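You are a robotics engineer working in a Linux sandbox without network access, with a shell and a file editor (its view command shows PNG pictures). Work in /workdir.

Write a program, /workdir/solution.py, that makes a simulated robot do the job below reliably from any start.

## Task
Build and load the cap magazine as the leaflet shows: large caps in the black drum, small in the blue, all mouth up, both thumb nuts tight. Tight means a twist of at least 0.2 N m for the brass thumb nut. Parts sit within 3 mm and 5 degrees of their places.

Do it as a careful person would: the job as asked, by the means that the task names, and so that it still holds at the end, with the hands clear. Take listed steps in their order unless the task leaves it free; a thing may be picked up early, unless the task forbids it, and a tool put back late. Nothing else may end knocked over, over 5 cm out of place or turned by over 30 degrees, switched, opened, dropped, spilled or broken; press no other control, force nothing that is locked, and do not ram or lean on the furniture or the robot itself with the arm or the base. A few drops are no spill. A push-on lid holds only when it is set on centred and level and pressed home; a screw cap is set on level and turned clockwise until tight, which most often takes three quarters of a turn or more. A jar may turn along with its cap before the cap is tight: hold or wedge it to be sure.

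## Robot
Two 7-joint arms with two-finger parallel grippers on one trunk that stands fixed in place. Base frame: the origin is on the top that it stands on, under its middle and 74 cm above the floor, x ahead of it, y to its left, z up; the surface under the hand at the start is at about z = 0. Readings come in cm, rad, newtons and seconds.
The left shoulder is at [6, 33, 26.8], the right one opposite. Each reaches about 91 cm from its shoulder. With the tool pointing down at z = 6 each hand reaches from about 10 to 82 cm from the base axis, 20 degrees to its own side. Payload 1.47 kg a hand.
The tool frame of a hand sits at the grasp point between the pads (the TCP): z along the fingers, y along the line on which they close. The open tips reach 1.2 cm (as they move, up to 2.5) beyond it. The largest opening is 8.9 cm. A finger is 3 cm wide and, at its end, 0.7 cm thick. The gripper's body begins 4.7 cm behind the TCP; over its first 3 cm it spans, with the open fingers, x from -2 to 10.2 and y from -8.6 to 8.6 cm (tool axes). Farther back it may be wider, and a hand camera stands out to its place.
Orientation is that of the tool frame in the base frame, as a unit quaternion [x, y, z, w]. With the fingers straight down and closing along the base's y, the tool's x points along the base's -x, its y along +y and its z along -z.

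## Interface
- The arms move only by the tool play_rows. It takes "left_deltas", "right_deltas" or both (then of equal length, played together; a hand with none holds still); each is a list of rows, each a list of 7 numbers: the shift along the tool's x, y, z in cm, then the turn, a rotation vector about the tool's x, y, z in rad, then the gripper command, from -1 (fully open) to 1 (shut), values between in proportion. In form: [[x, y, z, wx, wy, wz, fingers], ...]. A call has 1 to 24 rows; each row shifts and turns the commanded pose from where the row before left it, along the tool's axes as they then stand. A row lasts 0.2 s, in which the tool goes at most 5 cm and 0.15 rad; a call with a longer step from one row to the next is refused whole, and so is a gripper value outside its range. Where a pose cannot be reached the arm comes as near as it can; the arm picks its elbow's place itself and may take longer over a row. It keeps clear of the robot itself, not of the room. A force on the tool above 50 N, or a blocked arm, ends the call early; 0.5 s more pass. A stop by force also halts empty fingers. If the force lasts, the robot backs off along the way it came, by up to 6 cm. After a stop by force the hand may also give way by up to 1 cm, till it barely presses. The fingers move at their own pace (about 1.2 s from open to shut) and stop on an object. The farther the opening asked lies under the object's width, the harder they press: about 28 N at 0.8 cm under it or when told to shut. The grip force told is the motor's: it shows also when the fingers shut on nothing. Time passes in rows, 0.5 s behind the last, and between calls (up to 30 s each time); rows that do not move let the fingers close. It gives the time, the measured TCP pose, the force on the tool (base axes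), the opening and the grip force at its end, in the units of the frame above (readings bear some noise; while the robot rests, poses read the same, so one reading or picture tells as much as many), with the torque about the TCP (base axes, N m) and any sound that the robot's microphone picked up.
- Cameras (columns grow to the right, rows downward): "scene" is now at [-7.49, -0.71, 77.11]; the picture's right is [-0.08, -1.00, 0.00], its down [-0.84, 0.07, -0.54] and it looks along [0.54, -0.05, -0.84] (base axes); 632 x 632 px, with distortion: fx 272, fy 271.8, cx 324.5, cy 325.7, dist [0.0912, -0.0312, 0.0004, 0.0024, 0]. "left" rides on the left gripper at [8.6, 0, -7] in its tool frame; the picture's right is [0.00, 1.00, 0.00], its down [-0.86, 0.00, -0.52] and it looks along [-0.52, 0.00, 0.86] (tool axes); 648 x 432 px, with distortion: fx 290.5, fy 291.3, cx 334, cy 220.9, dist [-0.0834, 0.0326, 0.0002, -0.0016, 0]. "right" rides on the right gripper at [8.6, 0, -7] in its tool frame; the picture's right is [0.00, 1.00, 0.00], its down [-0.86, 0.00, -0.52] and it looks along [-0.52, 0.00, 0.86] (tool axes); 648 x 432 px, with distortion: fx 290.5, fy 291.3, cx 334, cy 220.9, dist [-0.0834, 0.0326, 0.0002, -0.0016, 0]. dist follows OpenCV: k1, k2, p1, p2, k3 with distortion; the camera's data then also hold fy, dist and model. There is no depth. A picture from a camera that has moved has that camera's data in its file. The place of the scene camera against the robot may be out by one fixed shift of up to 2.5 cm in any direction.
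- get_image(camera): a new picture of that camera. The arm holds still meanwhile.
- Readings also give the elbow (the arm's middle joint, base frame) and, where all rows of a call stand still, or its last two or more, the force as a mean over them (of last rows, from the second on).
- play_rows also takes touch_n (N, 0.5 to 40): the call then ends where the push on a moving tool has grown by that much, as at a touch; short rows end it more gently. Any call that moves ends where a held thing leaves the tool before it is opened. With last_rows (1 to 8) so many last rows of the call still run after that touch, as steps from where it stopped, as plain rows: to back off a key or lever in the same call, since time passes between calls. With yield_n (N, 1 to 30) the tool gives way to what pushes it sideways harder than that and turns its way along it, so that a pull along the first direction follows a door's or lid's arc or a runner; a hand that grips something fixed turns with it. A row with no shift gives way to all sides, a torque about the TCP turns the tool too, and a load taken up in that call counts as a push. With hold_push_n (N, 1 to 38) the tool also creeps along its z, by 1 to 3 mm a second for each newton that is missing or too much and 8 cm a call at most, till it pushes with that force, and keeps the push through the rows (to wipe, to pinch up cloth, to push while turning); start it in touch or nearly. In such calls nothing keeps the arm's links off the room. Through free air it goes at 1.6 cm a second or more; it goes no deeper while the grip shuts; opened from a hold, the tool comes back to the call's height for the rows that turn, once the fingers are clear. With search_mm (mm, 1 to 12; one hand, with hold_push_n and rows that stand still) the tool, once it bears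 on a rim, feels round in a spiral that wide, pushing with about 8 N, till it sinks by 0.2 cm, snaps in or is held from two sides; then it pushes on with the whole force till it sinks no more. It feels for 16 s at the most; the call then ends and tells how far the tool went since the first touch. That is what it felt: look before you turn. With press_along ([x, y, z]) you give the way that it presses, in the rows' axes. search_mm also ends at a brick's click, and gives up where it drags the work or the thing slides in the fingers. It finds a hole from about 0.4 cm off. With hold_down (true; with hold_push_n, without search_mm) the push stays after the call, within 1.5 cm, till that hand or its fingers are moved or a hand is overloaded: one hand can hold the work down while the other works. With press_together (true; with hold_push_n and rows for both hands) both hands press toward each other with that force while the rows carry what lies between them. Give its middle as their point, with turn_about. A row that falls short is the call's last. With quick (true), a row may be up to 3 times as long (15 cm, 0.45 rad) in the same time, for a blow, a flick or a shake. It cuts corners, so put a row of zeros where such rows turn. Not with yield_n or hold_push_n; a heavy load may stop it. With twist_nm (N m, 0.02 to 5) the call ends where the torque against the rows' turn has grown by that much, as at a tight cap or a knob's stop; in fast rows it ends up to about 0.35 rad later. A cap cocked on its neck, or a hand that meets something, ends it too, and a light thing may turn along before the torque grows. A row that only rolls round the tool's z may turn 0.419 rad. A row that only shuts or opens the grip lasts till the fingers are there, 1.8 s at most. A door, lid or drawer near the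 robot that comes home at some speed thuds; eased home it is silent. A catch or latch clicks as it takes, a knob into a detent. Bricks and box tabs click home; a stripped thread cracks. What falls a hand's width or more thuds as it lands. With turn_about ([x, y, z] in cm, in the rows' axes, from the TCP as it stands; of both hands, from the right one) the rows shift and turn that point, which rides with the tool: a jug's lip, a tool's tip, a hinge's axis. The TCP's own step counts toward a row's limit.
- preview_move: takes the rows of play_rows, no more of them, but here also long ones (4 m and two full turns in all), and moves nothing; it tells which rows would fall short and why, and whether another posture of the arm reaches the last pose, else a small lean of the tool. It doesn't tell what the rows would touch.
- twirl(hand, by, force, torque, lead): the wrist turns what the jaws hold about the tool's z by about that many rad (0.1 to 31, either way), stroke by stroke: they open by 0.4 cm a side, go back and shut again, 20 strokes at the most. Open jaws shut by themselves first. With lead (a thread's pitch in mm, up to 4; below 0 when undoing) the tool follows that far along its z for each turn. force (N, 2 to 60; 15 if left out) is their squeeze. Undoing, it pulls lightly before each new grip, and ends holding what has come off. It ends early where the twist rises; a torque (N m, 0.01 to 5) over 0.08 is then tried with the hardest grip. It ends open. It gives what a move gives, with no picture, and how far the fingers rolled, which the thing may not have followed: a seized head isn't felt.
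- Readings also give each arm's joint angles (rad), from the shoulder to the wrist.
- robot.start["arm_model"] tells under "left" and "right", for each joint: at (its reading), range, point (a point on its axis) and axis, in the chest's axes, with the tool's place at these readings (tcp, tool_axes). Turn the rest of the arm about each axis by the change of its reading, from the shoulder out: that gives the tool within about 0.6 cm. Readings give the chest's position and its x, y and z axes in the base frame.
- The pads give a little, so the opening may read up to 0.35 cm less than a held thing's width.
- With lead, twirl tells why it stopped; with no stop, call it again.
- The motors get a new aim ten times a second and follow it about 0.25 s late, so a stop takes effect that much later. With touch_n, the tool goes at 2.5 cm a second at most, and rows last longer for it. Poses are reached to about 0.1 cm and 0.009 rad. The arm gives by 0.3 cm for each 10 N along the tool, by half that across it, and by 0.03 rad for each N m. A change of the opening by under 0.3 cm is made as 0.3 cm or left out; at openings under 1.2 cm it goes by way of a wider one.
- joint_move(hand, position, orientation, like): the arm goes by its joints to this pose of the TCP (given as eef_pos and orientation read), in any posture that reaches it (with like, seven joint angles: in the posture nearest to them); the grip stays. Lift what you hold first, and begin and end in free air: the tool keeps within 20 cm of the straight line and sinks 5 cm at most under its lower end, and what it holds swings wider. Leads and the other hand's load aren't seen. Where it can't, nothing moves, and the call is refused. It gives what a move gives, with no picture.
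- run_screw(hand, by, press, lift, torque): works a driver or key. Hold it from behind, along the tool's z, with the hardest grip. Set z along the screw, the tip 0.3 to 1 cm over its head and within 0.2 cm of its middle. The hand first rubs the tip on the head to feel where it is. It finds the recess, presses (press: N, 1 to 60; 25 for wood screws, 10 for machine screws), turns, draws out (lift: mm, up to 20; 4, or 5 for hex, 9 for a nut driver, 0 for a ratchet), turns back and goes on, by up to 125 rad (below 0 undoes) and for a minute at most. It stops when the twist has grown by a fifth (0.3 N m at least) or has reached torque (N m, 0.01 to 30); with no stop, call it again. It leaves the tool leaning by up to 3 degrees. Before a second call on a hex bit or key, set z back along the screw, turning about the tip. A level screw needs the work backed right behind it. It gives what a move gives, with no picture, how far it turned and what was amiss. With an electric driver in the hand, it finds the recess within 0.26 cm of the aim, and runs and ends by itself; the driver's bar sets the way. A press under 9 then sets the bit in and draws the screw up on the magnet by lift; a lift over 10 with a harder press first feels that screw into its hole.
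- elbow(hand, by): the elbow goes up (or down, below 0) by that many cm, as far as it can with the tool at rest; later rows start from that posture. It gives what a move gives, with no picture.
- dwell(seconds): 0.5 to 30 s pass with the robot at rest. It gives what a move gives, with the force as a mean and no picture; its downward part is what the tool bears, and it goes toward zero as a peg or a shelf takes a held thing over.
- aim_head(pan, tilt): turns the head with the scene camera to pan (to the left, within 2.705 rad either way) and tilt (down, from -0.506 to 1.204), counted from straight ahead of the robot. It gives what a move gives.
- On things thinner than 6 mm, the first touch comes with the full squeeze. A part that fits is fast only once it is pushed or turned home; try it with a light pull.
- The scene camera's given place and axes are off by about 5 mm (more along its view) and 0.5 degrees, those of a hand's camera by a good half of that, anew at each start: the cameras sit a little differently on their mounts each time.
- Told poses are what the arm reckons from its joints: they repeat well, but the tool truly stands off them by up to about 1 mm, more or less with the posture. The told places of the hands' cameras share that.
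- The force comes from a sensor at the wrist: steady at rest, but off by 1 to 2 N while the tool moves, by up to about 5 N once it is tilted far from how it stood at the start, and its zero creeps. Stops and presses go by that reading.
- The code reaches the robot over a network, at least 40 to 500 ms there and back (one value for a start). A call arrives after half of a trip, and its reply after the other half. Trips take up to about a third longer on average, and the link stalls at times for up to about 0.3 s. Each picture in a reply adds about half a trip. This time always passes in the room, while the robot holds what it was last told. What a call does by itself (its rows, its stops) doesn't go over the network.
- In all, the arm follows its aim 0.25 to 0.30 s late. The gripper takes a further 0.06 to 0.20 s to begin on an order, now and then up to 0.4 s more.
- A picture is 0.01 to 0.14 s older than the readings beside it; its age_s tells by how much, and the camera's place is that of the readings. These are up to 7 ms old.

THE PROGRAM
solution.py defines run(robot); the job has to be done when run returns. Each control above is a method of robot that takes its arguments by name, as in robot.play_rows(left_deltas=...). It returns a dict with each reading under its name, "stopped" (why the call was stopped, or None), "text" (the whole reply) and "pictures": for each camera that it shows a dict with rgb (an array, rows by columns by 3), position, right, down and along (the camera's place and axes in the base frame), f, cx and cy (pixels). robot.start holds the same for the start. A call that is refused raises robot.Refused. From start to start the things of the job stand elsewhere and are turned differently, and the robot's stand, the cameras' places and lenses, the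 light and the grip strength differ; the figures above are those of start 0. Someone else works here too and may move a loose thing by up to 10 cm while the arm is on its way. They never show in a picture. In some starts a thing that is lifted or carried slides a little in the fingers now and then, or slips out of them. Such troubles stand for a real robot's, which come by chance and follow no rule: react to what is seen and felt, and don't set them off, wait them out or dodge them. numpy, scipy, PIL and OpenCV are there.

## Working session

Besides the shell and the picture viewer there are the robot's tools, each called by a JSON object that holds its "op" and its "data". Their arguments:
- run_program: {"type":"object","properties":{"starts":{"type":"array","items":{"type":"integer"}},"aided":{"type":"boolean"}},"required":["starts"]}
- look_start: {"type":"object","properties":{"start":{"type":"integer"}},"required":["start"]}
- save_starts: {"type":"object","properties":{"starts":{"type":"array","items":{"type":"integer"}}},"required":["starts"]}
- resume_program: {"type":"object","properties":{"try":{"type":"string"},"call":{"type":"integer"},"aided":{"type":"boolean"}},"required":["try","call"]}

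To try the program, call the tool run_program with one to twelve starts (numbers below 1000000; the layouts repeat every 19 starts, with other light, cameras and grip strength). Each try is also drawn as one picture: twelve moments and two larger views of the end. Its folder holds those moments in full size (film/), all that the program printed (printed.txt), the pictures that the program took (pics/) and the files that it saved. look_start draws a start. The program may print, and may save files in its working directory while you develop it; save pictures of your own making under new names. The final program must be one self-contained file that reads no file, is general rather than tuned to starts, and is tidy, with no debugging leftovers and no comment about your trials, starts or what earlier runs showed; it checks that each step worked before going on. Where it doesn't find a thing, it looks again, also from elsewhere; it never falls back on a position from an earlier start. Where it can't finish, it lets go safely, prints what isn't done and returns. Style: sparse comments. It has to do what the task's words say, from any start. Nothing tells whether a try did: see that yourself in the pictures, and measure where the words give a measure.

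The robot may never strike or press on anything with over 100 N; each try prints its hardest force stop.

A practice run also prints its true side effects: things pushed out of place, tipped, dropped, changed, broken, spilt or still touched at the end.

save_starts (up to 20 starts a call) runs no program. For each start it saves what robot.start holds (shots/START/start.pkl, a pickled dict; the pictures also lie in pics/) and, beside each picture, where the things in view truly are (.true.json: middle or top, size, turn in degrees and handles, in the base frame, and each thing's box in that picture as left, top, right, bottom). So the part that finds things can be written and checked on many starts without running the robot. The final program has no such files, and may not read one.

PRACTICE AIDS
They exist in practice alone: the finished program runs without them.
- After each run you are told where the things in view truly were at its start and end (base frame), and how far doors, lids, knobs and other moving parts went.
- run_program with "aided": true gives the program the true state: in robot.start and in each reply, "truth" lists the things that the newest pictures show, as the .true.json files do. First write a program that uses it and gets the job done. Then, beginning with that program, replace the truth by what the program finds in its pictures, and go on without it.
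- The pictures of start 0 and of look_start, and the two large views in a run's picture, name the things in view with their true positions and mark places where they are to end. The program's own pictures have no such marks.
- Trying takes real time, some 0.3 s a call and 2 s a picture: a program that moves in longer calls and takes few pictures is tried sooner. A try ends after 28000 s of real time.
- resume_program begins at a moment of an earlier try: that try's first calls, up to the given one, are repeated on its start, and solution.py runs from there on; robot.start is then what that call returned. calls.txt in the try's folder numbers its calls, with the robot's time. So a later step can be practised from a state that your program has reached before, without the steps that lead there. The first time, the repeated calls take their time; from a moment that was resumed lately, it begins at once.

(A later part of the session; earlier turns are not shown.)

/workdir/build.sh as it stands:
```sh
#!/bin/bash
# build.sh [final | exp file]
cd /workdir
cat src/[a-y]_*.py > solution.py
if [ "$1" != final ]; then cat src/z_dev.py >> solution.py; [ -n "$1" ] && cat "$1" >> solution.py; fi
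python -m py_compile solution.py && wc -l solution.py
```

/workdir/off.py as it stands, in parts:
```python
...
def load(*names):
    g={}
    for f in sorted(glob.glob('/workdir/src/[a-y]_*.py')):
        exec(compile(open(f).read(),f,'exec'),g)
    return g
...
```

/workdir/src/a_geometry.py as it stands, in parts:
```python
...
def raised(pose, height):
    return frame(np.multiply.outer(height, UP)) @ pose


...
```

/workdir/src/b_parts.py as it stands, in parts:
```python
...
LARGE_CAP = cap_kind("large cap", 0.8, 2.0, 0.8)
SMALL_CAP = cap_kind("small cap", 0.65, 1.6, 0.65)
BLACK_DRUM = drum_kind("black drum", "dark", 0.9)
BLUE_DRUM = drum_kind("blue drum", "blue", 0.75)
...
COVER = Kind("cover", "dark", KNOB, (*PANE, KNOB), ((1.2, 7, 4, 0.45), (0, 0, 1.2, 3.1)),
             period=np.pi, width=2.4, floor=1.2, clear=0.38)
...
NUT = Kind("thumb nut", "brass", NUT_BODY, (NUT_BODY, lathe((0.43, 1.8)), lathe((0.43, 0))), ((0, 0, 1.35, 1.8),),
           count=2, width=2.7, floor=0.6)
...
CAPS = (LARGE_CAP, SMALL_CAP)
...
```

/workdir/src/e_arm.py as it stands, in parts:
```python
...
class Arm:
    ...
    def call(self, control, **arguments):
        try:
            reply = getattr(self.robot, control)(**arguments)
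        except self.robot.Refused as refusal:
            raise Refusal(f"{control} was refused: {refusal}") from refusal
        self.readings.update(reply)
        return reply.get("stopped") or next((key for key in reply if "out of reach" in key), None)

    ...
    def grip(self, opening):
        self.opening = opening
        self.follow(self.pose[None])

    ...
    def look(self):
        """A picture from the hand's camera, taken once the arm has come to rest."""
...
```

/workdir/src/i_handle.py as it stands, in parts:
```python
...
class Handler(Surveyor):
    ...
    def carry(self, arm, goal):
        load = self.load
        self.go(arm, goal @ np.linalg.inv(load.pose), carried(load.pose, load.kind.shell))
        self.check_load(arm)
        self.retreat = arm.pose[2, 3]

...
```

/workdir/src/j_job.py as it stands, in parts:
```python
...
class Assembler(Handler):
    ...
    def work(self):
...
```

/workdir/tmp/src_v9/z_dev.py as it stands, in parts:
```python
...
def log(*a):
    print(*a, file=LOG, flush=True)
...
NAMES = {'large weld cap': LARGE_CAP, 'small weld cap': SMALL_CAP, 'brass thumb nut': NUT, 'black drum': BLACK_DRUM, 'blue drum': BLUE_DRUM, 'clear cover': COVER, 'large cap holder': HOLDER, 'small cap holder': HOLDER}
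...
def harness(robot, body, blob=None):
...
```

{"op": "run_program", "data": {"starts": [200,201,202,203,204,205,206,207,208,209,210,211], "aided": true}}

```text
start 200: the program ran to its end; ended at 794 s after 340 calls; force stops 0; side effects: none; picture: runs/038_start200/film.png
truly, at the start (base frame, cm): black drum middle [51.3, 16.0, 1.3], turned 42.0 degrees; large weld cap middle [27.8, -2.9, 1.0], turned -138.0 degrees; large weld cap middle [39.4, 21.9, 1.0], turned -111.0 degrees; large weld cap middle [27.3, -9.0, 1.0], turned 30.0 degrees; large weld cap middle [20.9, 23.6, 1.0], turned -14.0 degrees; large weld cap middle [14.2, -4.3, 1.0], turned -88.0 degrees; large weld cap middle [20.3, 7.9, 1.0], turned -132.0 degrees; blue drum middle [45.8, -28.1, 1.3], turned -67.0 degrees; small weld cap middle [28.3, -42.7, 0.8], turned -136.0 degrees; small weld cap middle [12.7, -25.1, 0.8], turned 72.0 degrees; small weld cap middle [22.8, -9.7, 0.8], turned -56.0 degrees; small weld cap middle [21.8, -5.4, 0.8], turned -121.0 degrees; clear cover middle [51.6, -5.5, 1.6], turned -85.0 degrees; brass thumb nut middle [21.5, 0.9, 0.9], turned -170.0 degrees; brass thumb nut middle [43.9, -41.6, 0.9], turned -98.0 degrees; large cap holder middle [28.5, 14.5, 0.8], turned -90.0 degrees
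truly, at the end (base frame, cm): black drum middle [35.0, -2.4, 2.7], turned 30.0 degrees; large weld cap middle [35.0, 1.2, 2.7], turned 145.0 degrees; large weld cap middle [31.9, -4.3, 2.7], turned -128.0 degrees; large weld cap middle [31.9, -0.7, 2.7], turned -17.0 degrees; large weld cap middle [38.1, -0.6, 2.7], turned 0.0 degrees; large weld cap middle [35.0, -6.1, 2.7], turned 178.0 degrees; large weld cap middle [38.1, -4.2, 2.7], turned -162.0 degrees; blue drum middle [35.0, -13.6, 2.7], turned -30.0 degrees; small weld cap middle [31.9, -11.8, 2.7], turned 40.0 degrees; small weld cap middle [38.1, -15.4, 2.7], turned -50.0 degrees; small weld cap middle [35.0, -17.2, 2.7], turned 87.0 degrees; small weld cap middle [38.1, -11.8, 2.7], turned -70.0 degrees; small weld cap middle [35.0, -10.0, 2.7], turned -138.0 degrees; clear cover middle [35.0, -8.0, 5.6], turned -90.0 degrees; brass thumb nut middle [35.0, -2.4, 5.5], turned 148.0 degrees; brass thumb nut middle [35.0, -13.6, 5.5], turned -76.0 degrees
The magazine is built and loaded, and both thumb nuts are tight.
t 793.9 troubles {}

start 201: the program ran to its end; ended at 996 s after 315 calls; force stops 0; side effects: none; picture: runs/038_start201/film.png
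truly, at the start (base frame, cm): black drum middle [47.9, 20.6, 1.3], turned -6.0 degrees; large weld cap middle [42.9, 11.7, 1.0], turned 11.0 degrees; large weld cap middle [20.4, 1.6, 1.0], turned -6.0 degrees; large weld cap middle [13.0, -2.8, 1.0], turned -96.0 degrees; large weld cap middle [20.0, 19.8, 1.0], turned -11.0 degrees; large weld cap middle [36.1, 22.2, 1.0], turned 180.0 degrees; large weld cap middle [20.7, 8.5, 1.0], turned 174.0 degrees; blue drum middle [51.9, -27.7, 1.3], turned -152.0 degrees; small weld cap middle [23.9, -16.4, 0.8], turned -146.0 degrees; small weld cap middle [26.8, 6.9, 0.8], turned 128.0 degrees; small weld cap middle [24.4, -12.0, 0.8], turned -24.0 degrees; small weld cap middle [14.7, -13.1, 0.8], turned -11.0 degrees; small weld cap middle [37.2, -25.0, 0.8], turned 143.0 degrees; small weld cap middle [25.8, -38.6, 0.8], turned -57.0 degrees; clear cover middle [49.5, -2.8, 1.6], turned -77.0 degrees; brass thumb nut middle [14.4, -19.9, 0.9], turned 108.0 degrees
truly, at the end (base frame, cm): black drum middle [35.0, 2.6, 2.7], turned -29.0 degrees; large weld cap middle [38.2, 0.9, 2.7], turned 17.0 degrees; large weld cap middle [35.1, -1.0, 2.7], turned -23.0 degrees; large weld cap middle [35.0, 6.3, 2.7], turned -120.0 degrees; large weld cap middle [31.9, 4.4, 2.7], turned -76.0 degrees; large weld cap middle [38.1, 4.5, 2.7], turned 165.0 degrees; large weld cap middle [31.9, 0.8, 2.7], turned 172.0 degrees; blue drum middle [35.0, -8.6, 2.7], turned -91.0 degrees; small weld cap middle [32.0, -6.7, 2.7], turned -151.0 degrees; small weld cap middle [35.1, -5.0, 2.7], turned 51.0 degrees; small weld cap middle [38.2, -6.9, 2.7], turned -35.0 degrees; small weld cap middle [38.1, -10.5, 2.7], turned -67.0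 degrees; small weld cap middle [31.9, -10.4, 2.7], turned 179.0 degrees; small weld cap middle [35.0, -12.2, 2.7], turned 36.0 degrees; clear cover middle [35.0, -3.0, 5.6], turned -90.0 degrees; brass thumb nut middle [35.0, -8.6, 5.5], turned 69.0 degrees
The magazine is built and loaded, and both thumb nuts are tight.
t 995.4 troubles {}

start 202: the program ran to its end; ended at 998 s after 385 calls; force stops 0; side effects: none; picture: runs/038_start202/film.png
truly, at the start (base frame, cm): black drum middle [18.6, 2.7, 1.3], turned -165.0 degrees; large weld cap middle [36.5, 17.0, 1.0], turned 145.0 degrees; large weld cap middle [33.9, 20.4, 1.0], turned -92.0 degrees; large weld cap middle [41.4, 14.0, 1.0], turned -40.0 degrees; large weld cap middle [0.5, 12.3, 1.0], turned -100.0 degrees; large weld cap middle [6.7, 10.6, 1.0], turned 108.0 degrees; large weld cap middle [24.2, 29.9, 1.0], turned -32.0 degrees; blue drum middle [36.3, -22.0, 1.3], turned -83.0 degrees; small weld cap middle [19.3, -9.6, 0.8], turned -67.0 degrees; small weld cap middle [17.9, -5.9, 0.8], turned -175.0 degrees; small weld cap middle [21.5, -16.0, 0.8], turned 177.0 degrees; small weld cap middle [17.9, -13.5, 0.8], turned 100.0 degrees; small weld cap middle [45.5, -25.2, 0.8], turned -6.0 degrees; small weld cap middle [2.6, -24.5, 0.8], turned 125.0 degrees; clear cover middle [42.9, -0.5, 1.6], turned -97.0 degrees; brass thumb nut middle [12.6, -7.7, 0.9], turned -63.0 degrees
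truly, at the end (base frame, cm): black drum middle [30.0, 2.6, 2.7], turned -150.0 degrees; large weld cap middle [33.1, 0.8, 2.7], turned 140.0 degrees; large weld cap middle [26.9, 0.7, 2.7], turned -107.0 degrees; large weld cap middle [30.1, -1.0, 2.7], turned -38.0 degrees; large weld cap middle [30.0, 6.2, 2.7], turned -14.0 degrees; large weld cap middle [26.9, 4.3, 2.7], turned 146.0 degrees; large weld cap middle [33.1, 4.4, 2.7], turned -14.0 degrees; blue drum middle [30.0, -8.6, 2.7], turned -89.0 degrees; small weld cap middle [30.0, -5.0, 2.7], turned 88.0 degrees; small weld cap middle [26.9, -6.9, 2.7], turned 144.0 degrees; small weld cap middle [27.0, -10.5, 2.7], turned 122.0 degrees; small weld cap middle [33.2, -10.4, 2.7], turned -10.0 degrees; clear cover middle [30.0, -3.0, 5.6], turned -90.0 degrees; brass thumb nut middle [30.0, -8.6, 5.5], turned -113.0 degrees; brass thumb nut middle [30.0, 2.6, 5.5], turned 162.0 degrees
The magazine is built and loaded, and both thumb nuts are tight.
t 998.1 troubles {'slip': 1}

start 203: the program ran to its end; ended at 766 s after 338 calls; force stops 0; side effects: none; picture: runs/038_start203/film.png
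truly, at the start (base frame, cm): black drum middle [71.5, -15.4, 1.3], turned -26.0 degrees; large weld cap middle [75.5, 21.6, 1.0], turned 26.0 degrees; large weld cap middle [81.7, -0.9, 1.0], turned 142.0 degrees; large weld cap middle [83.3, 20.4, 1.0], turned -82.0 degrees; large weld cap middle [62.4, 12.9, 1.0], turned -169.0 degrees; large weld cap middle [71.5, -0.7, 1.0], turned -151.0 degrees; large weld cap middle [61.2, 20.0, 1.0], turned -9.0 degrees; blue drum middle [29.0, 24.9, 1.3], turned -88.0 degrees; small weld cap middle [45.0, 10.6, 0.8], turned 56.0 degrees; small weld cap middle [18.9, 6.3, 0.8], turned 48.0 degrees; small weld cap middle [41.1, 10.8, 0.8], turned -49.0 degrees; small weld cap middle [62.0, 7.1, 0.8], turned -126.0 degrees; small weld cap middle [36.4, -16.2, 0.8], turned 11.0 degrees; small weld cap middle [45.1, 16.0, 0.8], turned -175.0 degrees; clear cover middle [52.2, -16.4, 1.6], turned 178.0 degrees; brass thumb nut middle [67.6, 18.8, 0.9], turned 22.0 degrees
truly, at the end (base frame, cm): black drum middle [57.6, 0.0, 2.7], turned 0.0 degrees; large weld cap middle [59.4, -3.2, 2.7], turned -7.0 degrees; large weld cap middle [61.3, 0.0, 2.7], turned -176.0 degrees; large weld cap middle [59.5, 3.1, 2.7], turned -55.0 degrees; large weld cap middle [54.1, 0.0, 2.7], turned -173.0 degrees; large weld cap middle [55.8, -3.2, 2.7], turned 150.0 degrees; large weld cap middle [55.8, 3.1, 2.7], turned 8.0 degrees; blue drum middle [46.4, 0.0, 2.7], turned -120.0 degrees; small weld cap middle [50.0, 0.0, 2.7], turned 36.0 degrees; small weld cap middle [44.6, 3.1, 2.7], turned 79.0 degrees; small weld cap middle [48.1, -3.2, 2.7], turned -59.0 degrees; small weld cap middle [42.8, 0.0, 2.7], turned 161.0 degrees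; small weld cap middle [48.2, 3.0, 2.7], turned 30.0 degrees; small weld cap middle [44.6, -3.1, 2.7], turned 174.0 degrees; clear cover middle [52.0, 0.0, 5.6], turned 180.0 degrees; brass thumb nut middle [46.4, 0.0, 5.5], turned -28.0 degrees
The magazine is built and loaded, and both thumb nuts are tight.
t 766.2 troubles {'slip': 1, 'the fingers met something at the small c': 1}

start 204: the program ran to its end; ended at 788 s after 297 calls; force stops 0; side effects: none; picture: runs/038_start204/film.png
truly, at the start (base frame, cm): black drum middle [51.1, 15.8, 1.3], turned 174.0 degrees; large weld cap middle [16.4, 20.1, 1.0], turned 65.0 degrees; large weld cap middle [21.0, 10.3, 1.0], turned -106.0 degrees; large weld cap middle [26.8, 24.4, 1.0], turned 175.0 degrees; large weld cap middle [45.1, 7.5, 1.0], turned 101.0 degrees; large weld cap middle [19.6, -5.7, 1.0], turned 49.0 degrees; large weld cap middle [20.0, 3.6, 1.0], turned 71.0 degrees; blue drum middle [46.6, -29.0, 1.3], turned -23.0 degrees; small weld cap middle [35.8, -28.0, 0.8], turned 76.0 degrees; small weld cap middle [30.4, -39.0, 0.8], turned 50.0 degrees; small weld cap middle [41.0, -41.6, 0.8], turned 151.0 degrees; clear cover middle [49.4, -7.0, 1.6], turned -95.0 degrees; brass thumb nut middle [40.3, 10.3, 0.9], turned -152.0 degrees; brass thumb nut middle [25.6, -16.2, 0.9], turned -159.0 degrees; large cap holder middle [28.5, 14.5, 0.8], turned -90.0 degrees; small cap holder middle [28.5, -30.5, 0.7], turned -90.0 degrees
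truly, at the end (base frame, cm): black drum middle [35.0, -2.4, 2.7], turned 150.0 degrees; large weld cap middle [35.0, 1.2, 2.7], turned 23.0 degrees; large weld cap middle [38.1, -0.6, 2.7], turned -122.0 degrees; large weld cap middle [38.2, -4.2, 2.7], turned 107.0 degrees; large weld cap middle [35.0, -6.0, 2.7], turned 19.0 degrees; blue drum middle [35.0, -13.6, 2.7], turned 31.0 degrees; small weld cap middle [38.2, -11.8, 2.7], turned 108.0 degrees; small weld cap middle [38.2, -15.4, 2.7], turned -88.0 degrees; small weld cap middle [35.1, -17.2, 2.7], turned -163.0 degrees; clear cover middle [35.0, -8.0, 5.6], turned -90.0 degrees; brass thumb nut middle [35.0, -13.6, 5.5], turned 169.0 degrees; brass thumb nut middle [35.0, -2.4, 5.5], turned 180.0 degrees
The magazine is built and loaded, and both thumb nuts are tight.
t 787.8 troubles {}

start 205: the program ran to its end; ended at 839 s after 344 calls; force stops 0; side effects: none; picture: runs/038_start205/film.png
truly, at the start (base frame, cm): black drum middle [45.1, 22.5, 1.3], turned 141.0 degrees; large weld cap middle [29.2, 32.1, 1.0], turned 118.0 degrees; large weld cap middle [22.8, 7.1, 1.0], turned -164.0 degrees; large weld cap middle [15.7, 28.5, 1.0], turned -122.0 degrees; large weld cap middle [5.8, 12.2, 1.0], turned -101.0 degrees; large weld cap middle [18.3, 3.9, 1.0], turned 95.0 degrees; large weld cap middle [10.6, -3.6, 1.0], turned 159.0 degrees; blue drum middle [46.1, -32.2, 1.3], turned -157.0 degrees; small weld cap middle [11.4, -15.6, 0.8], turned 89.0 degrees; small weld cap middle [35.8, -19.1, 0.8], turned -72.0 degrees; small weld cap middle [10.1, -25.0, 0.8], turned -92.0 degrees; small weld cap middle [36.8, -34.0, 0.8], turned 152.0 degrees;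 small weld cap middle [16.5, -25.9, 0.8], turned 84.0 degrees; small weld cap middle [15.5, -16.9, 0.8], turned -109.0 degrees; clear cover middle [43.9, -4.3, 1.6], turned -76.0 degrees; brass thumb nut middle [21.0, -13.0, 0.9], turned -31.0 degrees
truly, at the end (base frame, cm): black drum middle [30.0, 2.6, 2.7], turned 150.0 degrees; large weld cap middle [33.1, 0.8, 2.7], turned 74.0 degrees; large weld cap middle [30.0, 6.1, 2.7], turned 135.0 degrees; large weld cap middle [26.9, 4.4, 2.7], turned -135.0 degrees; large weld cap middle [33.1, 4.4, 2.7], turned -61.0 degrees; large weld cap middle [30.0, -1.0, 2.7], turned 111.0 degrees; large weld cap middle [26.9, 0.7, 2.7], turned 172.0 degrees; blue drum middle [30.0, -8.6, 2.7], turned -90.0 degrees; small weld cap middle [30.0, -5.0, 2.7], turned -71.0 degrees; small weld cap middle [30.0, -12.2, 2.7], turned -79.0 degrees; small weld cap middle [26.9, -10.4, 2.7], turned 102.0 degrees; clear cover middle [30.0, -3.0, 5.6], turned -90.0 degrees; brass thumb nut middle [30.0, 2.6, 5.5], turned -55.0 degrees; brass thumb nut middle [30.0, -8.6, 5.5], turned 8.0 degrees
The magazine is built and loaded, and both thumb nuts are tight.
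t 839.1 troubles {'the cover is not where it was': 1}

start 206: the program ran to its end; ended at 1077 s after 438 calls; force stops 0; side effects: none; picture: runs/038_start206/film.png
truly, at the start (base frame, cm): black drum middle [42.7, 29.3, 1.3], turned -30.0 degrees; large weld cap middle [10.8, 22.3, 1.0], turned -140.0 degrees; large weld cap middle [44.7, 43.5, 1.0], turned 116.0 degrees; large weld cap middle [34.7, 45.0, 1.0], turned 121.0 degrees; large weld cap middle [23.4, 10.4, 1.0], turned 12.0 degrees; large weld cap middle [28.3, 46.9, 1.0], turned 100.0 degrees; blue drum middle [46.8, -16.8, 1.3], turned 30.0 degrees; small weld cap middle [41.6, -5.9, 0.8], turned -105.0 degrees; small weld cap middle [20.9, -25.0, 0.8], turned 0.0 degrees; small weld cap middle [35.2, -9.2, 0.8], turned -119.0 degrees; small weld cap middle [9.9, -17.7, 0.8], turned 124.0 degrees; small weld cap middle [17.8, 0.8, 0.8], turned -18.0 degrees; small weld cap middle [20.3, -13.5, 0.8], turned 161.0 degrees; clear cover middle [50.1, 4.4, 1.6], turned -88.0 degrees; brass thumb nut middle [11.7, 5.1, 0.9], turned 133.0 degrees; brass thumb nut middle [16.6, 5.3, 0.9], turned 88.0 degrees
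truly, at the end (base frame, cm): black drum middle [35.0, 12.6, 2.7], turned -30.0 degrees; large weld cap middle [38.2, 10.8, 2.7], turned 76.0 degrees; large weld cap middle [35.0, 16.2, 2.7], turned 151.0 degrees; large weld cap middle [31.9, 14.3, 2.7], turned -12.0 degrees; large weld cap middle [35.0, 9.0, 2.7], turned 32.0 degrees; large weld cap middle [31.9, 10.7, 2.7], turned 24.0 degrees; blue drum middle [35.0, 1.4, 2.7], turned 31.0 degrees; small weld cap middle [35.1, -2.2, 2.7], turned -119.0 degrees; small weld cap middle [38.1, -0.4, 2.7], turned -15.0 degrees; small weld cap middle [38.1, 3.2, 2.7], turned -107.0 degrees; small weld cap middle [31.9, -0.4, 2.7], turned 111.0 degrees; small weld cap middle [35.0, 5.0, 2.7], turned 9.0 degrees; small weld cap middle [31.9, 3.1, 2.7], turned 143.0 degrees; clear cover middle [35.0, 7.0, 5.6], turned -90.0 degrees; brass thumb nut middle [35.0, 1.4, 5.5], turned -8.0 degrees; brass thumb nut middle [35.0, 12.6, 5.5], turned 94.0 degrees
The magazine is built and loaded, and both thumb nuts are tight.
t 1077.2 troubles {'slip': 2, 'the fingers did not close well on a larg': 1}

start 207: the program ran to its end; ended at 884 s after 377 calls; force stops 0; side effects: none; picture: runs/038_start207/film.png
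truly, at the start (base frame, cm): black drum middle [40.1, 6.7, 1.3], turned 85.0 degrees; large weld cap middle [53.0, 7.4, 1.0], turned -39.0 degrees; large weld cap middle [19.8, -3.9, 1.0], turned 32.0 degrees; large weld cap middle [21.6, 14.4, 1.0], turned 1.0 degrees; large weld cap middle [23.0, 19.3, 1.0], turned -174.0 degrees; large weld cap middle [20.1, 9.0, 1.0], turned -61.0 degrees; large weld cap middle [23.3, -21.1, 1.0], turned -61.0 degrees; blue drum middle [46.8, -41.9, 1.3], turned 40.0 degrees; small weld cap middle [31.7, -26.7, 0.8], turned -162.0 degrees; small weld cap middle [27.2, -19.8, 0.8], turned -59.0 degrees; small weld cap middle [24.5, -14.8, 0.8], turned 149.0 degrees; small weld cap middle [22.2, -10.5, 0.8], turned -76.0 degrees; small weld cap middle [18.8, -35.9, 0.8], turned -124.0 degrees; clear cover middle [48.3, -12.0, 1.6], turned -91.0 degrees; brass thumb nut middle [26.3, -4.4, 0.9], turned 131.0 degrees; brass thumb nut middle [47.8, -30.7, 0.9], turned -113.0 degrees
truly, at the end (base frame, cm): black drum middle [35.0, -7.4, 2.7], turned 90.0 degrees; large weld cap middle [38.1, -9.2, 2.7], turned 5.0 degrees; large weld cap middle [38.1, -5.6, 2.7], turned -74.0 degrees; large weld cap middle [35.0, -11.0, 2.7], turned -46.0 degrees; blue drum middle [35.0, -18.6, 2.7], turned 90.0 degrees; small weld cap middle [35.0, -22.2, 2.7], turned -160.0 degrees; small weld cap middle [31.9, -16.8, 2.7], turned -59.0 degrees; small weld cap middle [38.1, -16.8, 2.7], turned 133.0 degrees; small weld cap middle [35.0, -15.0, 2.7], turned -91.0 degrees; small weld cap middle [38.2, -20.4, 2.7], turned -122.0 degrees; clear cover middle [35.0, -13.0, 5.6], turned -90.0 degrees; brass thumb nut middle [35.0, -7.4, 5.5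], turned 92.0 degrees; brass thumb nut middle [35.0, -18.6, 5.5], turned -108.0 degrees
The magazine is built and loaded, and both thumb nuts are tight.
t 884.3 troubles {'slip': 2}

start 208: the program ran to its end; ended at 833 s after 360 calls; force stops 0; side effects: none; picture: runs/038_start208/film.png
truly, at the start (base frame, cm): black drum middle [42.2, 2.3, 1.3], turned -100.0 degrees; large weld cap middle [22.6, -15.5, 1.0], turned -4.0 degrees; large weld cap middle [19.0, -24.1, 1.0], turned 27.0 degrees; large weld cap middle [13.4, 3.9, 1.0], turned 17.0 degrees; large weld cap middle [14.3, -8.3, 1.0], turned -115.0 degrees; large weld cap middle [6.7, -12.3, 1.0], turned -167.0 degrees; large weld cap middle [36.3, -6.5, 1.0], turned 114.0 degrees; blue drum middle [45.6, -45.8, 1.3], turned -131.0 degrees; small weld cap middle [22.4, -26.4, 0.8], turned 115.0 degrees; small weld cap middle [25.5, -22.5, 0.8], turned -135.0 degrees; small weld cap middle [34.9, -37.6, 0.8], turned 93.0 degrees; small weld cap middle [27.8, -28.3, 0.8], turned 45.0 degrees; small weld cap middle [31.6, -54.1, 0.8], turned -94.0 degrees; clear cover middle [47.9, -19.0, 1.6], turned -96.0 degrees; brass thumb nut middle [30.4, 11.4, 0.9], turned -123.0 degrees; brass thumb nut middle [18.6, -45.1, 0.9], turned -124.0 degrees
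truly, at the end (base frame, cm): black drum middle [35.0, -17.4, 2.7], turned -90.0 degrees; large weld cap middle [34.9, -21.1, 2.7], turned -28.0 degrees; large weld cap middle [38.1, -15.7, 2.7], turned 12.0 degrees; large weld cap middle [31.8, -15.6, 2.7], turned -26.0 degrees; large weld cap middle [31.8, -19.2, 2.7], turned -140.0 degrees; large weld cap middle [35.0, -13.8, 2.7], turned 89.0 degrees; large weld cap middle [38.1, -19.3, 2.7], turned 105.0 degrees; blue drum middle [35.0, -28.6, 2.7], turned -90.0 degrees; small weld cap middle [38.1, -30.4, 2.7], turned -150.0 degrees; small weld cap middle [34.9, -25.0, 2.7], turned -75.0 degrees; small weld cap middle [31.9, -26.8, 2.7], turned 0.0 degrees; small weld cap middle [31.8, -30.4, 2.7], turned -17.0 degrees; small weld cap middle [35.0, -32.2, 2.7], turned 105.0 degrees; small weld cap middle [38.0, -26.8, 2.7], turned 9.0 degrees; clear cover middle [35.0, -23.1, 5.6], turned -90.0 degrees; brass thumb nut middle [35.0, -17.4, 5.5], turned 180.0 degrees
The magazine is built and loaded, and both thumb nuts are tight.
t 832.5 troubles {}

start 209: the program ran to its end; ended at 781 s after 304 calls; force stops 0; side effects: none; picture: runs/038_start209/film.png
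truly, at the start (base frame, cm): black drum middle [20.9, 11.2, 1.3], turned 180.0 degrees; large weld cap middle [45.6, -10.1, 1.0], turned 92.0 degrees; large weld cap middle [22.3, -18.4, 1.0], turned 61.0 degrees; large weld cap middle [41.0, -10.7, 1.0], turned 107.0 degrees; large weld cap middle [13.6, -8.8, 1.0], turned -150.0 degrees; large weld cap middle [22.8, 0.7, 1.0], turned 150.0 degrees; large weld cap middle [53.1, -11.1, 1.0], turned 135.0 degrees; blue drum middle [71.7, 5.2, 1.3], turned 169.0 degrees; small weld cap middle [65.4, -21.9, 0.8], turned 71.0 degrees; small weld cap middle [83.1, 1.7, 0.8], turned 136.0 degrees; small weld cap middle [45.0, -16.3, 0.8], turned -31.0 degrees; small weld cap middle [66.0, -15.6, 0.8], turned -120.0 degrees; small weld cap middle [81.7, -7.4, 0.8], turned 152.0 degrees; small weld cap middle [72.1, -26.7, 0.8], turned 96.0 degrees; clear cover middle [47.7, 14.0, 1.6], turned 8.0 degrees; brass thumb nut middle [36.5, -14.4, 0.9], turned -91.0 degrees
truly, at the end (base frame, cm): black drum middle [42.4, 0.0, 2.7], turned -179.0 degrees; large weld cap middle [44.2, 3.1, 2.7], turned 103.0 degrees; large weld cap middle [40.6, 3.1, 2.7], turned 77.0 degrees; large weld cap middle [44.3, -3.1, 2.7], turned 102.0 degrees; large weld cap middle [38.8, 0.0, 2.7], turned -164.0 degrees; large weld cap middle [40.6, -3.1, 2.7], turned 165.0 degrees; large weld cap middle [46.0, 0.1, 2.7], turned 150.0 degrees; blue drum middle [53.6, 0.0, 2.7], turned -180.0 degrees; small weld cap middle [51.8, -3.1, 2.7], turned 85.0 degrees; small weld cap middle [57.2, 0.1, 2.7], turned 166.0 degrees; small weld cap middle [49.9, 0.0, 2.7], turned -17.0 degrees; small weld cap middle [51.7, 3.2, 2.7], turned -106.0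 degrees; small weld cap middle [55.4, -3.1, 2.7], turned -132.0 degrees; small weld cap middle [55.4, 3.2, 2.7], turned 131.0 degrees; clear cover middle [48.0, 0.0, 5.6], turned -1.0 degrees; brass thumb nut middle [42.4, 0.0, 5.5], turned -100.0 degrees
The magazine is built and loaded, and both thumb nuts are tight.
t 780.6 troubles {}

start 210: the program ran to its end; ended at 966 s after 437 calls; force stops 0; side effects: none; picture: runs/038_start210/film.png
truly, at the start (base frame, cm): black drum middle [40.3, 3.1, 1.3], turned -160.0 degrees; large weld cap middle [11.3, -13.5, 1.0], turned -154.0 degrees; large weld cap middle [37.2, 15.5, 1.0], turned 147.0 degrees; large weld cap middle [7.6, 8.4, 1.0], turned -51.0 degrees; large weld cap middle [12.5, 6.9, 1.0], turned -94.0 degrees; large weld cap middle [30.8, 0.4, 1.0], turned 36.0 degrees; large weld cap middle [26.5, -35.7, 1.0], turned 41.0 degrees; blue drum middle [46.9, -37.0, 1.3], turned -84.0 degrees; small weld cap middle [21.8, -32.8, 0.8], turned -49.0 degrees; small weld cap middle [17.4, -15.3, 0.8], turned 179.0 degrees; small weld cap middle [28.5, -31.6, 0.8], turned 154.0 degrees; small weld cap middle [18.1, -28.4, 0.8], turned -137.0 degrees; small weld cap middle [39.0, -34.8, 0.8], turned 129.0 degrees; clear cover middle [44.6, -17.6, 1.6], turned -95.0 degrees; brass thumb nut middle [16.4, -11.0, 0.9], turned 1.0 degrees; large cap holder middle [23.5, 4.5, 0.8], turned -90.0 degrees
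truly, at the end (base frame, cm): black drum middle [30.0, -12.4, 2.7], turned -150.0 degrees; large weld cap middle [26.8, -14.2, 2.7], turned 175.0 degrees; large weld cap middle [33.1, -10.6, 2.7], turned 137.0 degrees; large weld cap middle [30.0, -8.8, 2.7], turned -112.0 degrees; large weld cap middle [26.9, -10.6, 2.7], turned -134.0 degrees; large weld cap middle [33.1, -14.2, 2.7], turned 17.0 degrees; large weld cap middle [30.0, -16.0, 2.7], turned 85.0 degrees; blue drum middle [30.0, -23.6, 2.7], turned -30.0 degrees; small weld cap middle [26.9, -21.8, 2.7], turned -53.0 degrees; small weld cap middle [30.0, -20.0, 2.7], turned 104.0 degrees; small weld cap middle [26.9, -25.4, 2.7], turned -87.0 degrees; small weld cap middle [30.1, -27.2, 2.7], turned 119.0 degrees; small weld cap middle [33.1, -25.4, 2.7], turned -169.0 degrees; small weld cap middle [33.2, -21.8, 2.7], turned 155.0 degrees; clear cover middle [30.0, -18.0, 5.6], turned -90.0 degrees; brass thumb nut middle [30.0, -12.4, 5.5], turned -54.0 degrees
The magazine is built and loaded, and both thumb nuts are tight.
t 966.3 troubles {}

start 211: the program ran to its end; ended at 965 s after 375 calls; force stops 0; side effects: none; picture: runs/038_start211/film.png
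truly, at the start (base frame, cm): black drum middle [45.6, 9.0, 1.3], turned 180.0 degrees; large weld cap middle [22.7, -5.8, 1.0], turned 1.0 degrees; large weld cap middle [45.2, 20.8, 1.0], turned 128.0 degrees; large weld cap middle [37.1, 17.0, 1.0], turned 123.0 degrees; large weld cap middle [35.7, 5.9, 1.0], turned 34.0 degrees; large weld cap middle [14.2, 15.5, 1.0], turned -175.0 degrees; large weld cap middle [14.5, -12.1, 1.0], turned -38.0 degrees; blue drum middle [43.9, -44.4, 1.3], turned 82.0 degrees; small weld cap middle [43.2, -33.1, 0.8], turned -118.0 degrees; small weld cap middle [28.3, -26.9, 0.8], turned -121.0 degrees; small weld cap middle [48.4, -29.0, 0.8], turned -54.0 degrees; small weld cap middle [27.0, -6.8, 0.8], turned 82.0 degrees; small weld cap middle [20.5, -19.1, 0.8], turned -38.0 degrees; small weld cap middle [11.0, -20.7, 0.8], turned -103.0 degrees; clear cover middle [50.6, -11.4, 1.6], turned -102.0 degrees; brass thumb nut middle [22.0, -26.1, 0.9], turned -112.0 degrees
truly, at the end (base frame, cm): black drum middle [35.0, -7.4, 2.7], turned 150.0 degrees; large weld cap middle [34.9, -11.0, 2.7], turned -12.0 degrees; large weld cap middle [31.9, -5.6, 2.7], turned 110.0 degrees; large weld cap middle [38.1, -5.6, 2.7], turned 105.0 degrees; large weld cap middle [38.1, -9.3, 2.7], turned 16.0 degrees; large weld cap middle [35.0, -3.8, 2.7], turned 144.0 degrees; large weld cap middle [31.8, -9.2, 2.7], turned -43.0 degrees; blue drum middle [35.0, -18.6, 2.7], turned 149.0 degrees; small weld cap middle [38.0, -20.5, 2.7], turned -91.0 degrees; small weld cap middle [34.9, -22.2, 2.7], turned -104.0 degrees; small weld cap middle [31.9, -16.8, 2.7], turned -37.0 degrees; small weld cap middle [35.0, -15.0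, 2.7], turned 11.0 degrees; small weld cap middle [38.1, -16.9, 2.7], turned -59.0 degrees; small weld cap middle [31.8, -20.3, 2.7], turned -147.0 degrees; clear cover middle [35.0, -13.0, 5.6], turned -90.0 degrees; brass thumb nut middle [35.0, -7.4, 5.5], turned 91.0 degrees
The magazine is built and loaded, and both thumb nuts are tight.
t 964.5 troubles {'slip': 1}
```

```bash
cd /workdir; cat > tmp/summ2.sh <<'E'
#!/bin/bash
# summ2.sh RUN : true end tilts/offsets of caps, twirls, troubles
for r in runs/$1*; do echo -n "${r:9}: "; 
grep "stance" $r/log.txt | tail -12 | sed -e 's/.*tilt //' | tr -d '\n'; echo -n " | last: "
grep "confirm" $r/log.txt | grep -v "\[\]$" | tail -1 | sed -e 's/.*\] \[//' | tr -d ', ]\n'; echo -n " | "
grep "twirl" $r/log.txt | sed -e "s/.*rolled': \([-0-9]*\).*/\1/" | tr '\n' ' '; echo -n "| steadied $(grep -c steadied $r/log.txt) bugs $(grep -c BUG $r/log.txt)"; echo
grep "TROUBLE\|confirm False" $r/log.txt | cut -c1-110 | uniq -c
done
E
chmod +x tmp/summ2.sh; tmp/summ2.sh 038
```

```text
start200: 000000000000 | last: 0000000000000000 | 17 18 1 17 18 1 | steadied 3 bugs 0
start201: 000000000000 | last: 0000000000000000 | 16 18 10 18 18 9 10 | steadied 0 bugs 0
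start202: 000000000000 | last: 0000000000000000 | 17 18 1 17 18 2 | steadied 4 bugs 0
      1   TROUBLE in go: stopped in row 4 (left hand): the held thing left the tool; the commanded pose is now the mea
start203: 000000010000 | last: 0000000000100000 | 21 18 0 18 18 0 | steadied 1 bugs 0
      1   TROUBLE in go: stopped in row 5 (right hand): the held thing left the tool; the commanded pose is now the me
      1   TROUBLE in take: the fingers met something at the small cap
start204: 000000000000 | last: 0000000000000000 | 17 18 4 20 18 11 | steadied 0 bugs 0
start205: 000000000012 | last: 0000000000201000 | 17 18 1 16 19 4 | steadied 1 bugs 0
      1   TROUBLE in examine: the cover is not where it was
start206: 000000000000 | last: 0000000000000000 | 18 18 0 20 17 | steadied 2 bugs 0
      1   TROUBLE in go: stopped in row 7 (left hand): the held thing left the tool; the commanded pose is now the mea
      1   TROUBLE in take: the fingers did not close well on a large cap
      1   TROUBLE in advance: stopped in row 3 (left hand): the held thing left the tool; the commanded pose is now th
start207: 000000000000 | last: 0000000000000000 | 17 18 2 19 17 | steadied 2 bugs 0
      1   TROUBLE in go: stopped in row 6 (right hand): the held thing left the tool; the commanded pose is now the me
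      1   TROUBLE in go: stopped in row 7 (right hand): the held thing left the tool; the commanded pose is now the me
start208: 000000000000 | last: 0000000000000000 | 17 18 1 19 18 0 | steadied 2 bugs 0
start209: 000000000000 | last: 0000000000000000 | 21 17 5 20 17 | steadied 0 bugs 0
start210: 020000000000 | last: 0000020000000000 | 17 19 1 19 18 0 | steadied 5 bugs 0
start211: 000000000000 | last: 0000000000000000 | 17 18 1 19 18 5 | steadied 0 bugs 0
      1   TROUBLE in go: stopped in row 9 (right hand): the held thing left the tool; the commanded pose is now the me
```

```bash
cd /workdir; for s in 201 204 206; do grep "twirl" runs/038_start$s/log.txt | sed -e "s/{'by.*'lead': [-0-9.]*}//" -e 's/q=\[[^]]*\]//' | cut -c1-330; echo; done
```

```text
[269] t=509.2 twirl r n=0  [35.    2.65  8.07] yaw 79.5 tilt 0.7 w=4.13 gf=0.1 F=[-0.1, 0.2, 0.3]   {'fingers rolled': 16.406, 'strokes': 6}
[271] t=579.4 twirl r n=0  [34.98  2.58  7.84] yaw 71.0 tilt 0.0 w=4.13 gf=0.1 F=[-0.1, -0.1, 0.0]   {'fingers rolled': 18.5, 'strokes': 7}
[273] t=661.2 twirl r n=0  [35.01  2.59  7.64] yaw -29.0 tilt 0.2 w=4.25 gf=0.1 F=[0.1, 0.2, -0.1]  STOP the twist at the wrist rose to the torque asked for {'fingers rolled': 10.489, 'strokes': 10}
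[302] t=767.1 twirl r n=0  [34.93 -8.63  8.12] yaw 64.0 tilt 0.9 w=4.15 gf=0.0 F=[-0.1, 0.4, -0.3]   {'fingers rolled': 18.5, 'strokes': 7}
[304] t=837.9 twirl r n=0  [35.   -8.57  7.75] yaw 70.4 tilt 0.2 w=4.2 gf=0.0 F=[-0.3, 0.2, 0.0]   {'fingers rolled': 18.326, 'strokes': 7}
[306] t=904.8 twirl r n=0  [34.97 -8.58  7.65] yaw 162.1 tilt 0.2 w=4.25 gf=0.1 F=[-0.3, 0.5, -0.1]   {'fingers rolled': 9.913, 'strokes': 7}
[308] t=983.6 twirl r n=0  [34.94 -8.58  7.48] yaw -175.3 tilt 0.5 w=4.03 gf=0.0 F=[0.0, 0.2, -0.2]  STOP the twist at the wrist rose to the torque asked for {'fingers rolled': 10.263, 'strokes': 10}

[267] t=407.1 twirl r n=0  [35.03 -2.44  8.11] yaw 69.4 tilt 0.6 w=4.18 gf=0.0 F=[-0.2, 0.2, -0.6]   {'fingers rolled': 17.628, 'strokes': 7}
[269] t=474.8 twirl r n=0  [35.06 -2.34  7.57] yaw 76.7 tilt 0.7 w=4.21 gf=0.0 F=[0.0, 0.2, -0.6]   {'fingers rolled': 18.326, 'strokes': 7}
[271] t=537.5 twirl r n=0  [34.98 -2.38  7.57] yaw -32.0 tilt 0.1 w=4.25 gf=0.1 F=[-0.1, 0.4, -0.3]  STOP the twist at the wrist rose to the torque asked for {'fingers rolled': 4.765, 'strokes': 8}
[286] t=616.5 twirl r n=0  [ 35.07 -13.61   8.05] yaw 54.9 tilt 0.7 w=4.1 gf=0.1 F=[-0.2, 0.7, -0.4]   {'fingers rolled': 20.246, 'strokes': 7}
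[288] t=703.9 twirl r n=0  [ 35.06 -13.61   7.56] yaw 143.7 tilt 0.4 w=4.1 gf=0.1 F=[-0.1, 0.5, -0.5]   {'fingers rolled': 18.605, 'strokes': 9}
[290] t=777.1 twirl r n=0  [ 35.06 -13.5    7.48] yaw 77.2 tilt 0.5 w=4.1 gf=0.0 F=[0.2, 0.4, -0.1]  STOP the twist at the wrist rose to the torque asked for {'fingers rolled': 11.641, 'strokes': 9}

[362] t=711.5 twirl l n=0  [35.01 12.59  7.9 ] yaw -15.0 tilt 0.9 w=4.16 gf=0.1 F=[0.6, 0.2, 0.0]   {'fingers rolled': 18.85, 'strokes': 7}
[364] t=782.2 twirl l n=0  [34.95 12.62  7.6 ] yaw -6.3 tilt 0.2 w=4.11 gf=0.1 F=[0.7, 0.3, 0.0]   {'fingers rolled': 18.326, 'strokes': 7}
[366] t=801.8 twirl l n=0  [34.96 12.63  7.5 ] yaw 154.2 tilt 0.1 w=4.11 gf=0.0 F=[0.6, 0.3, 0.0]  STOP the twist at the wrist rose to the torque asked for {'fingers rolled': 0.698, 'strokes': 2}
[429] t=982.8 twirl r n=0  [34.94  1.37  8.02] yaw 33.6 tilt 0.2 w=4.11 gf=0.1 F=[-0.2, -0.9, -0.2]   {'fingers rolled': 20.071, 'strokes': 7}
[431] t=1062.6 twirl r n=0  [34.97  1.42  7.69] yaw 138.9 tilt 1.2 w=4.11 gf=0.0 F=[-0.1, -0.7, -0.6]  STOP the twist at the wrist rose to the torque asked for {'fingers rolled': 17.767, 'strokes': 8}
```

```bash
cd /workdir
cat > tmp/e_slip.py <<'E'
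def slippery(job, chances, seed):
    """lets go of the load at a random row of a carry"""
    rng = np.random.default_rng(seed); done = Counter(); carry = job.carry; plain = Arm.follow; armed = []
    def follow(arm, poses, **options):
        if not armed or options or len(poses) < 4:
            return plain(arm, poses, **options)
        armed.clear(); kind = job.load.kind; done[kind] += 1
        k = int(rng.integers(1, len(poses) - 1))
        rows = arm.rows(poses)[:k + 1]
        for r in rows[-2:]: r[6] = 1 - (arm.width + 1.2) / 4.44
        rows += [[0] * 6 + [rows[-1][6]]] * 3
        for first in range(0, len(rows), 24):
            arm.call('play_rows', **{arm.side + '_deltas': rows[first:first + 24]})
        keep = arm.opening; arm.opening = arm.width
        plain(arm, raised(arm.pose, 3.0)[None]); arm.grip(keep)
        arm.look()
        odd = [(t['name'][:7], t['centre'], t['tilt']) for t in job.robot.truth if t['tilt'] > 2 or NAMES.get(t['name']) is kind and kind not in CAPS]
        log('  DROPPING', kind.name, k, len(poses), 'ODD', odd)
        return 'scripted slip'
    def hook(arm, goal):
        kind = job.load.kind
        if done[kind] < kind.count and rng.random() < chances.get(kind, 0): armed.append(1)
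        try: carry(arm, goal)
        finally: armed.clear()
    Arm.follow = follow; job.carry = hook
def run(robot):
    def body(job):
        slippery(job, {BLACK_DRUM: 0.6, BLUE_DRUM: 0.6, COVER: 0.8, NUT: 0.6, LARGE_CAP: 0.08, SMALL_CAP: 0.08}, int(abs(robot.start['left_eef_pos'][0]) * 1000))
        job.work()
    harness(robot, body)
E
./build.sh tmp/e_slip.py
```

```text
2176 solution.py
```

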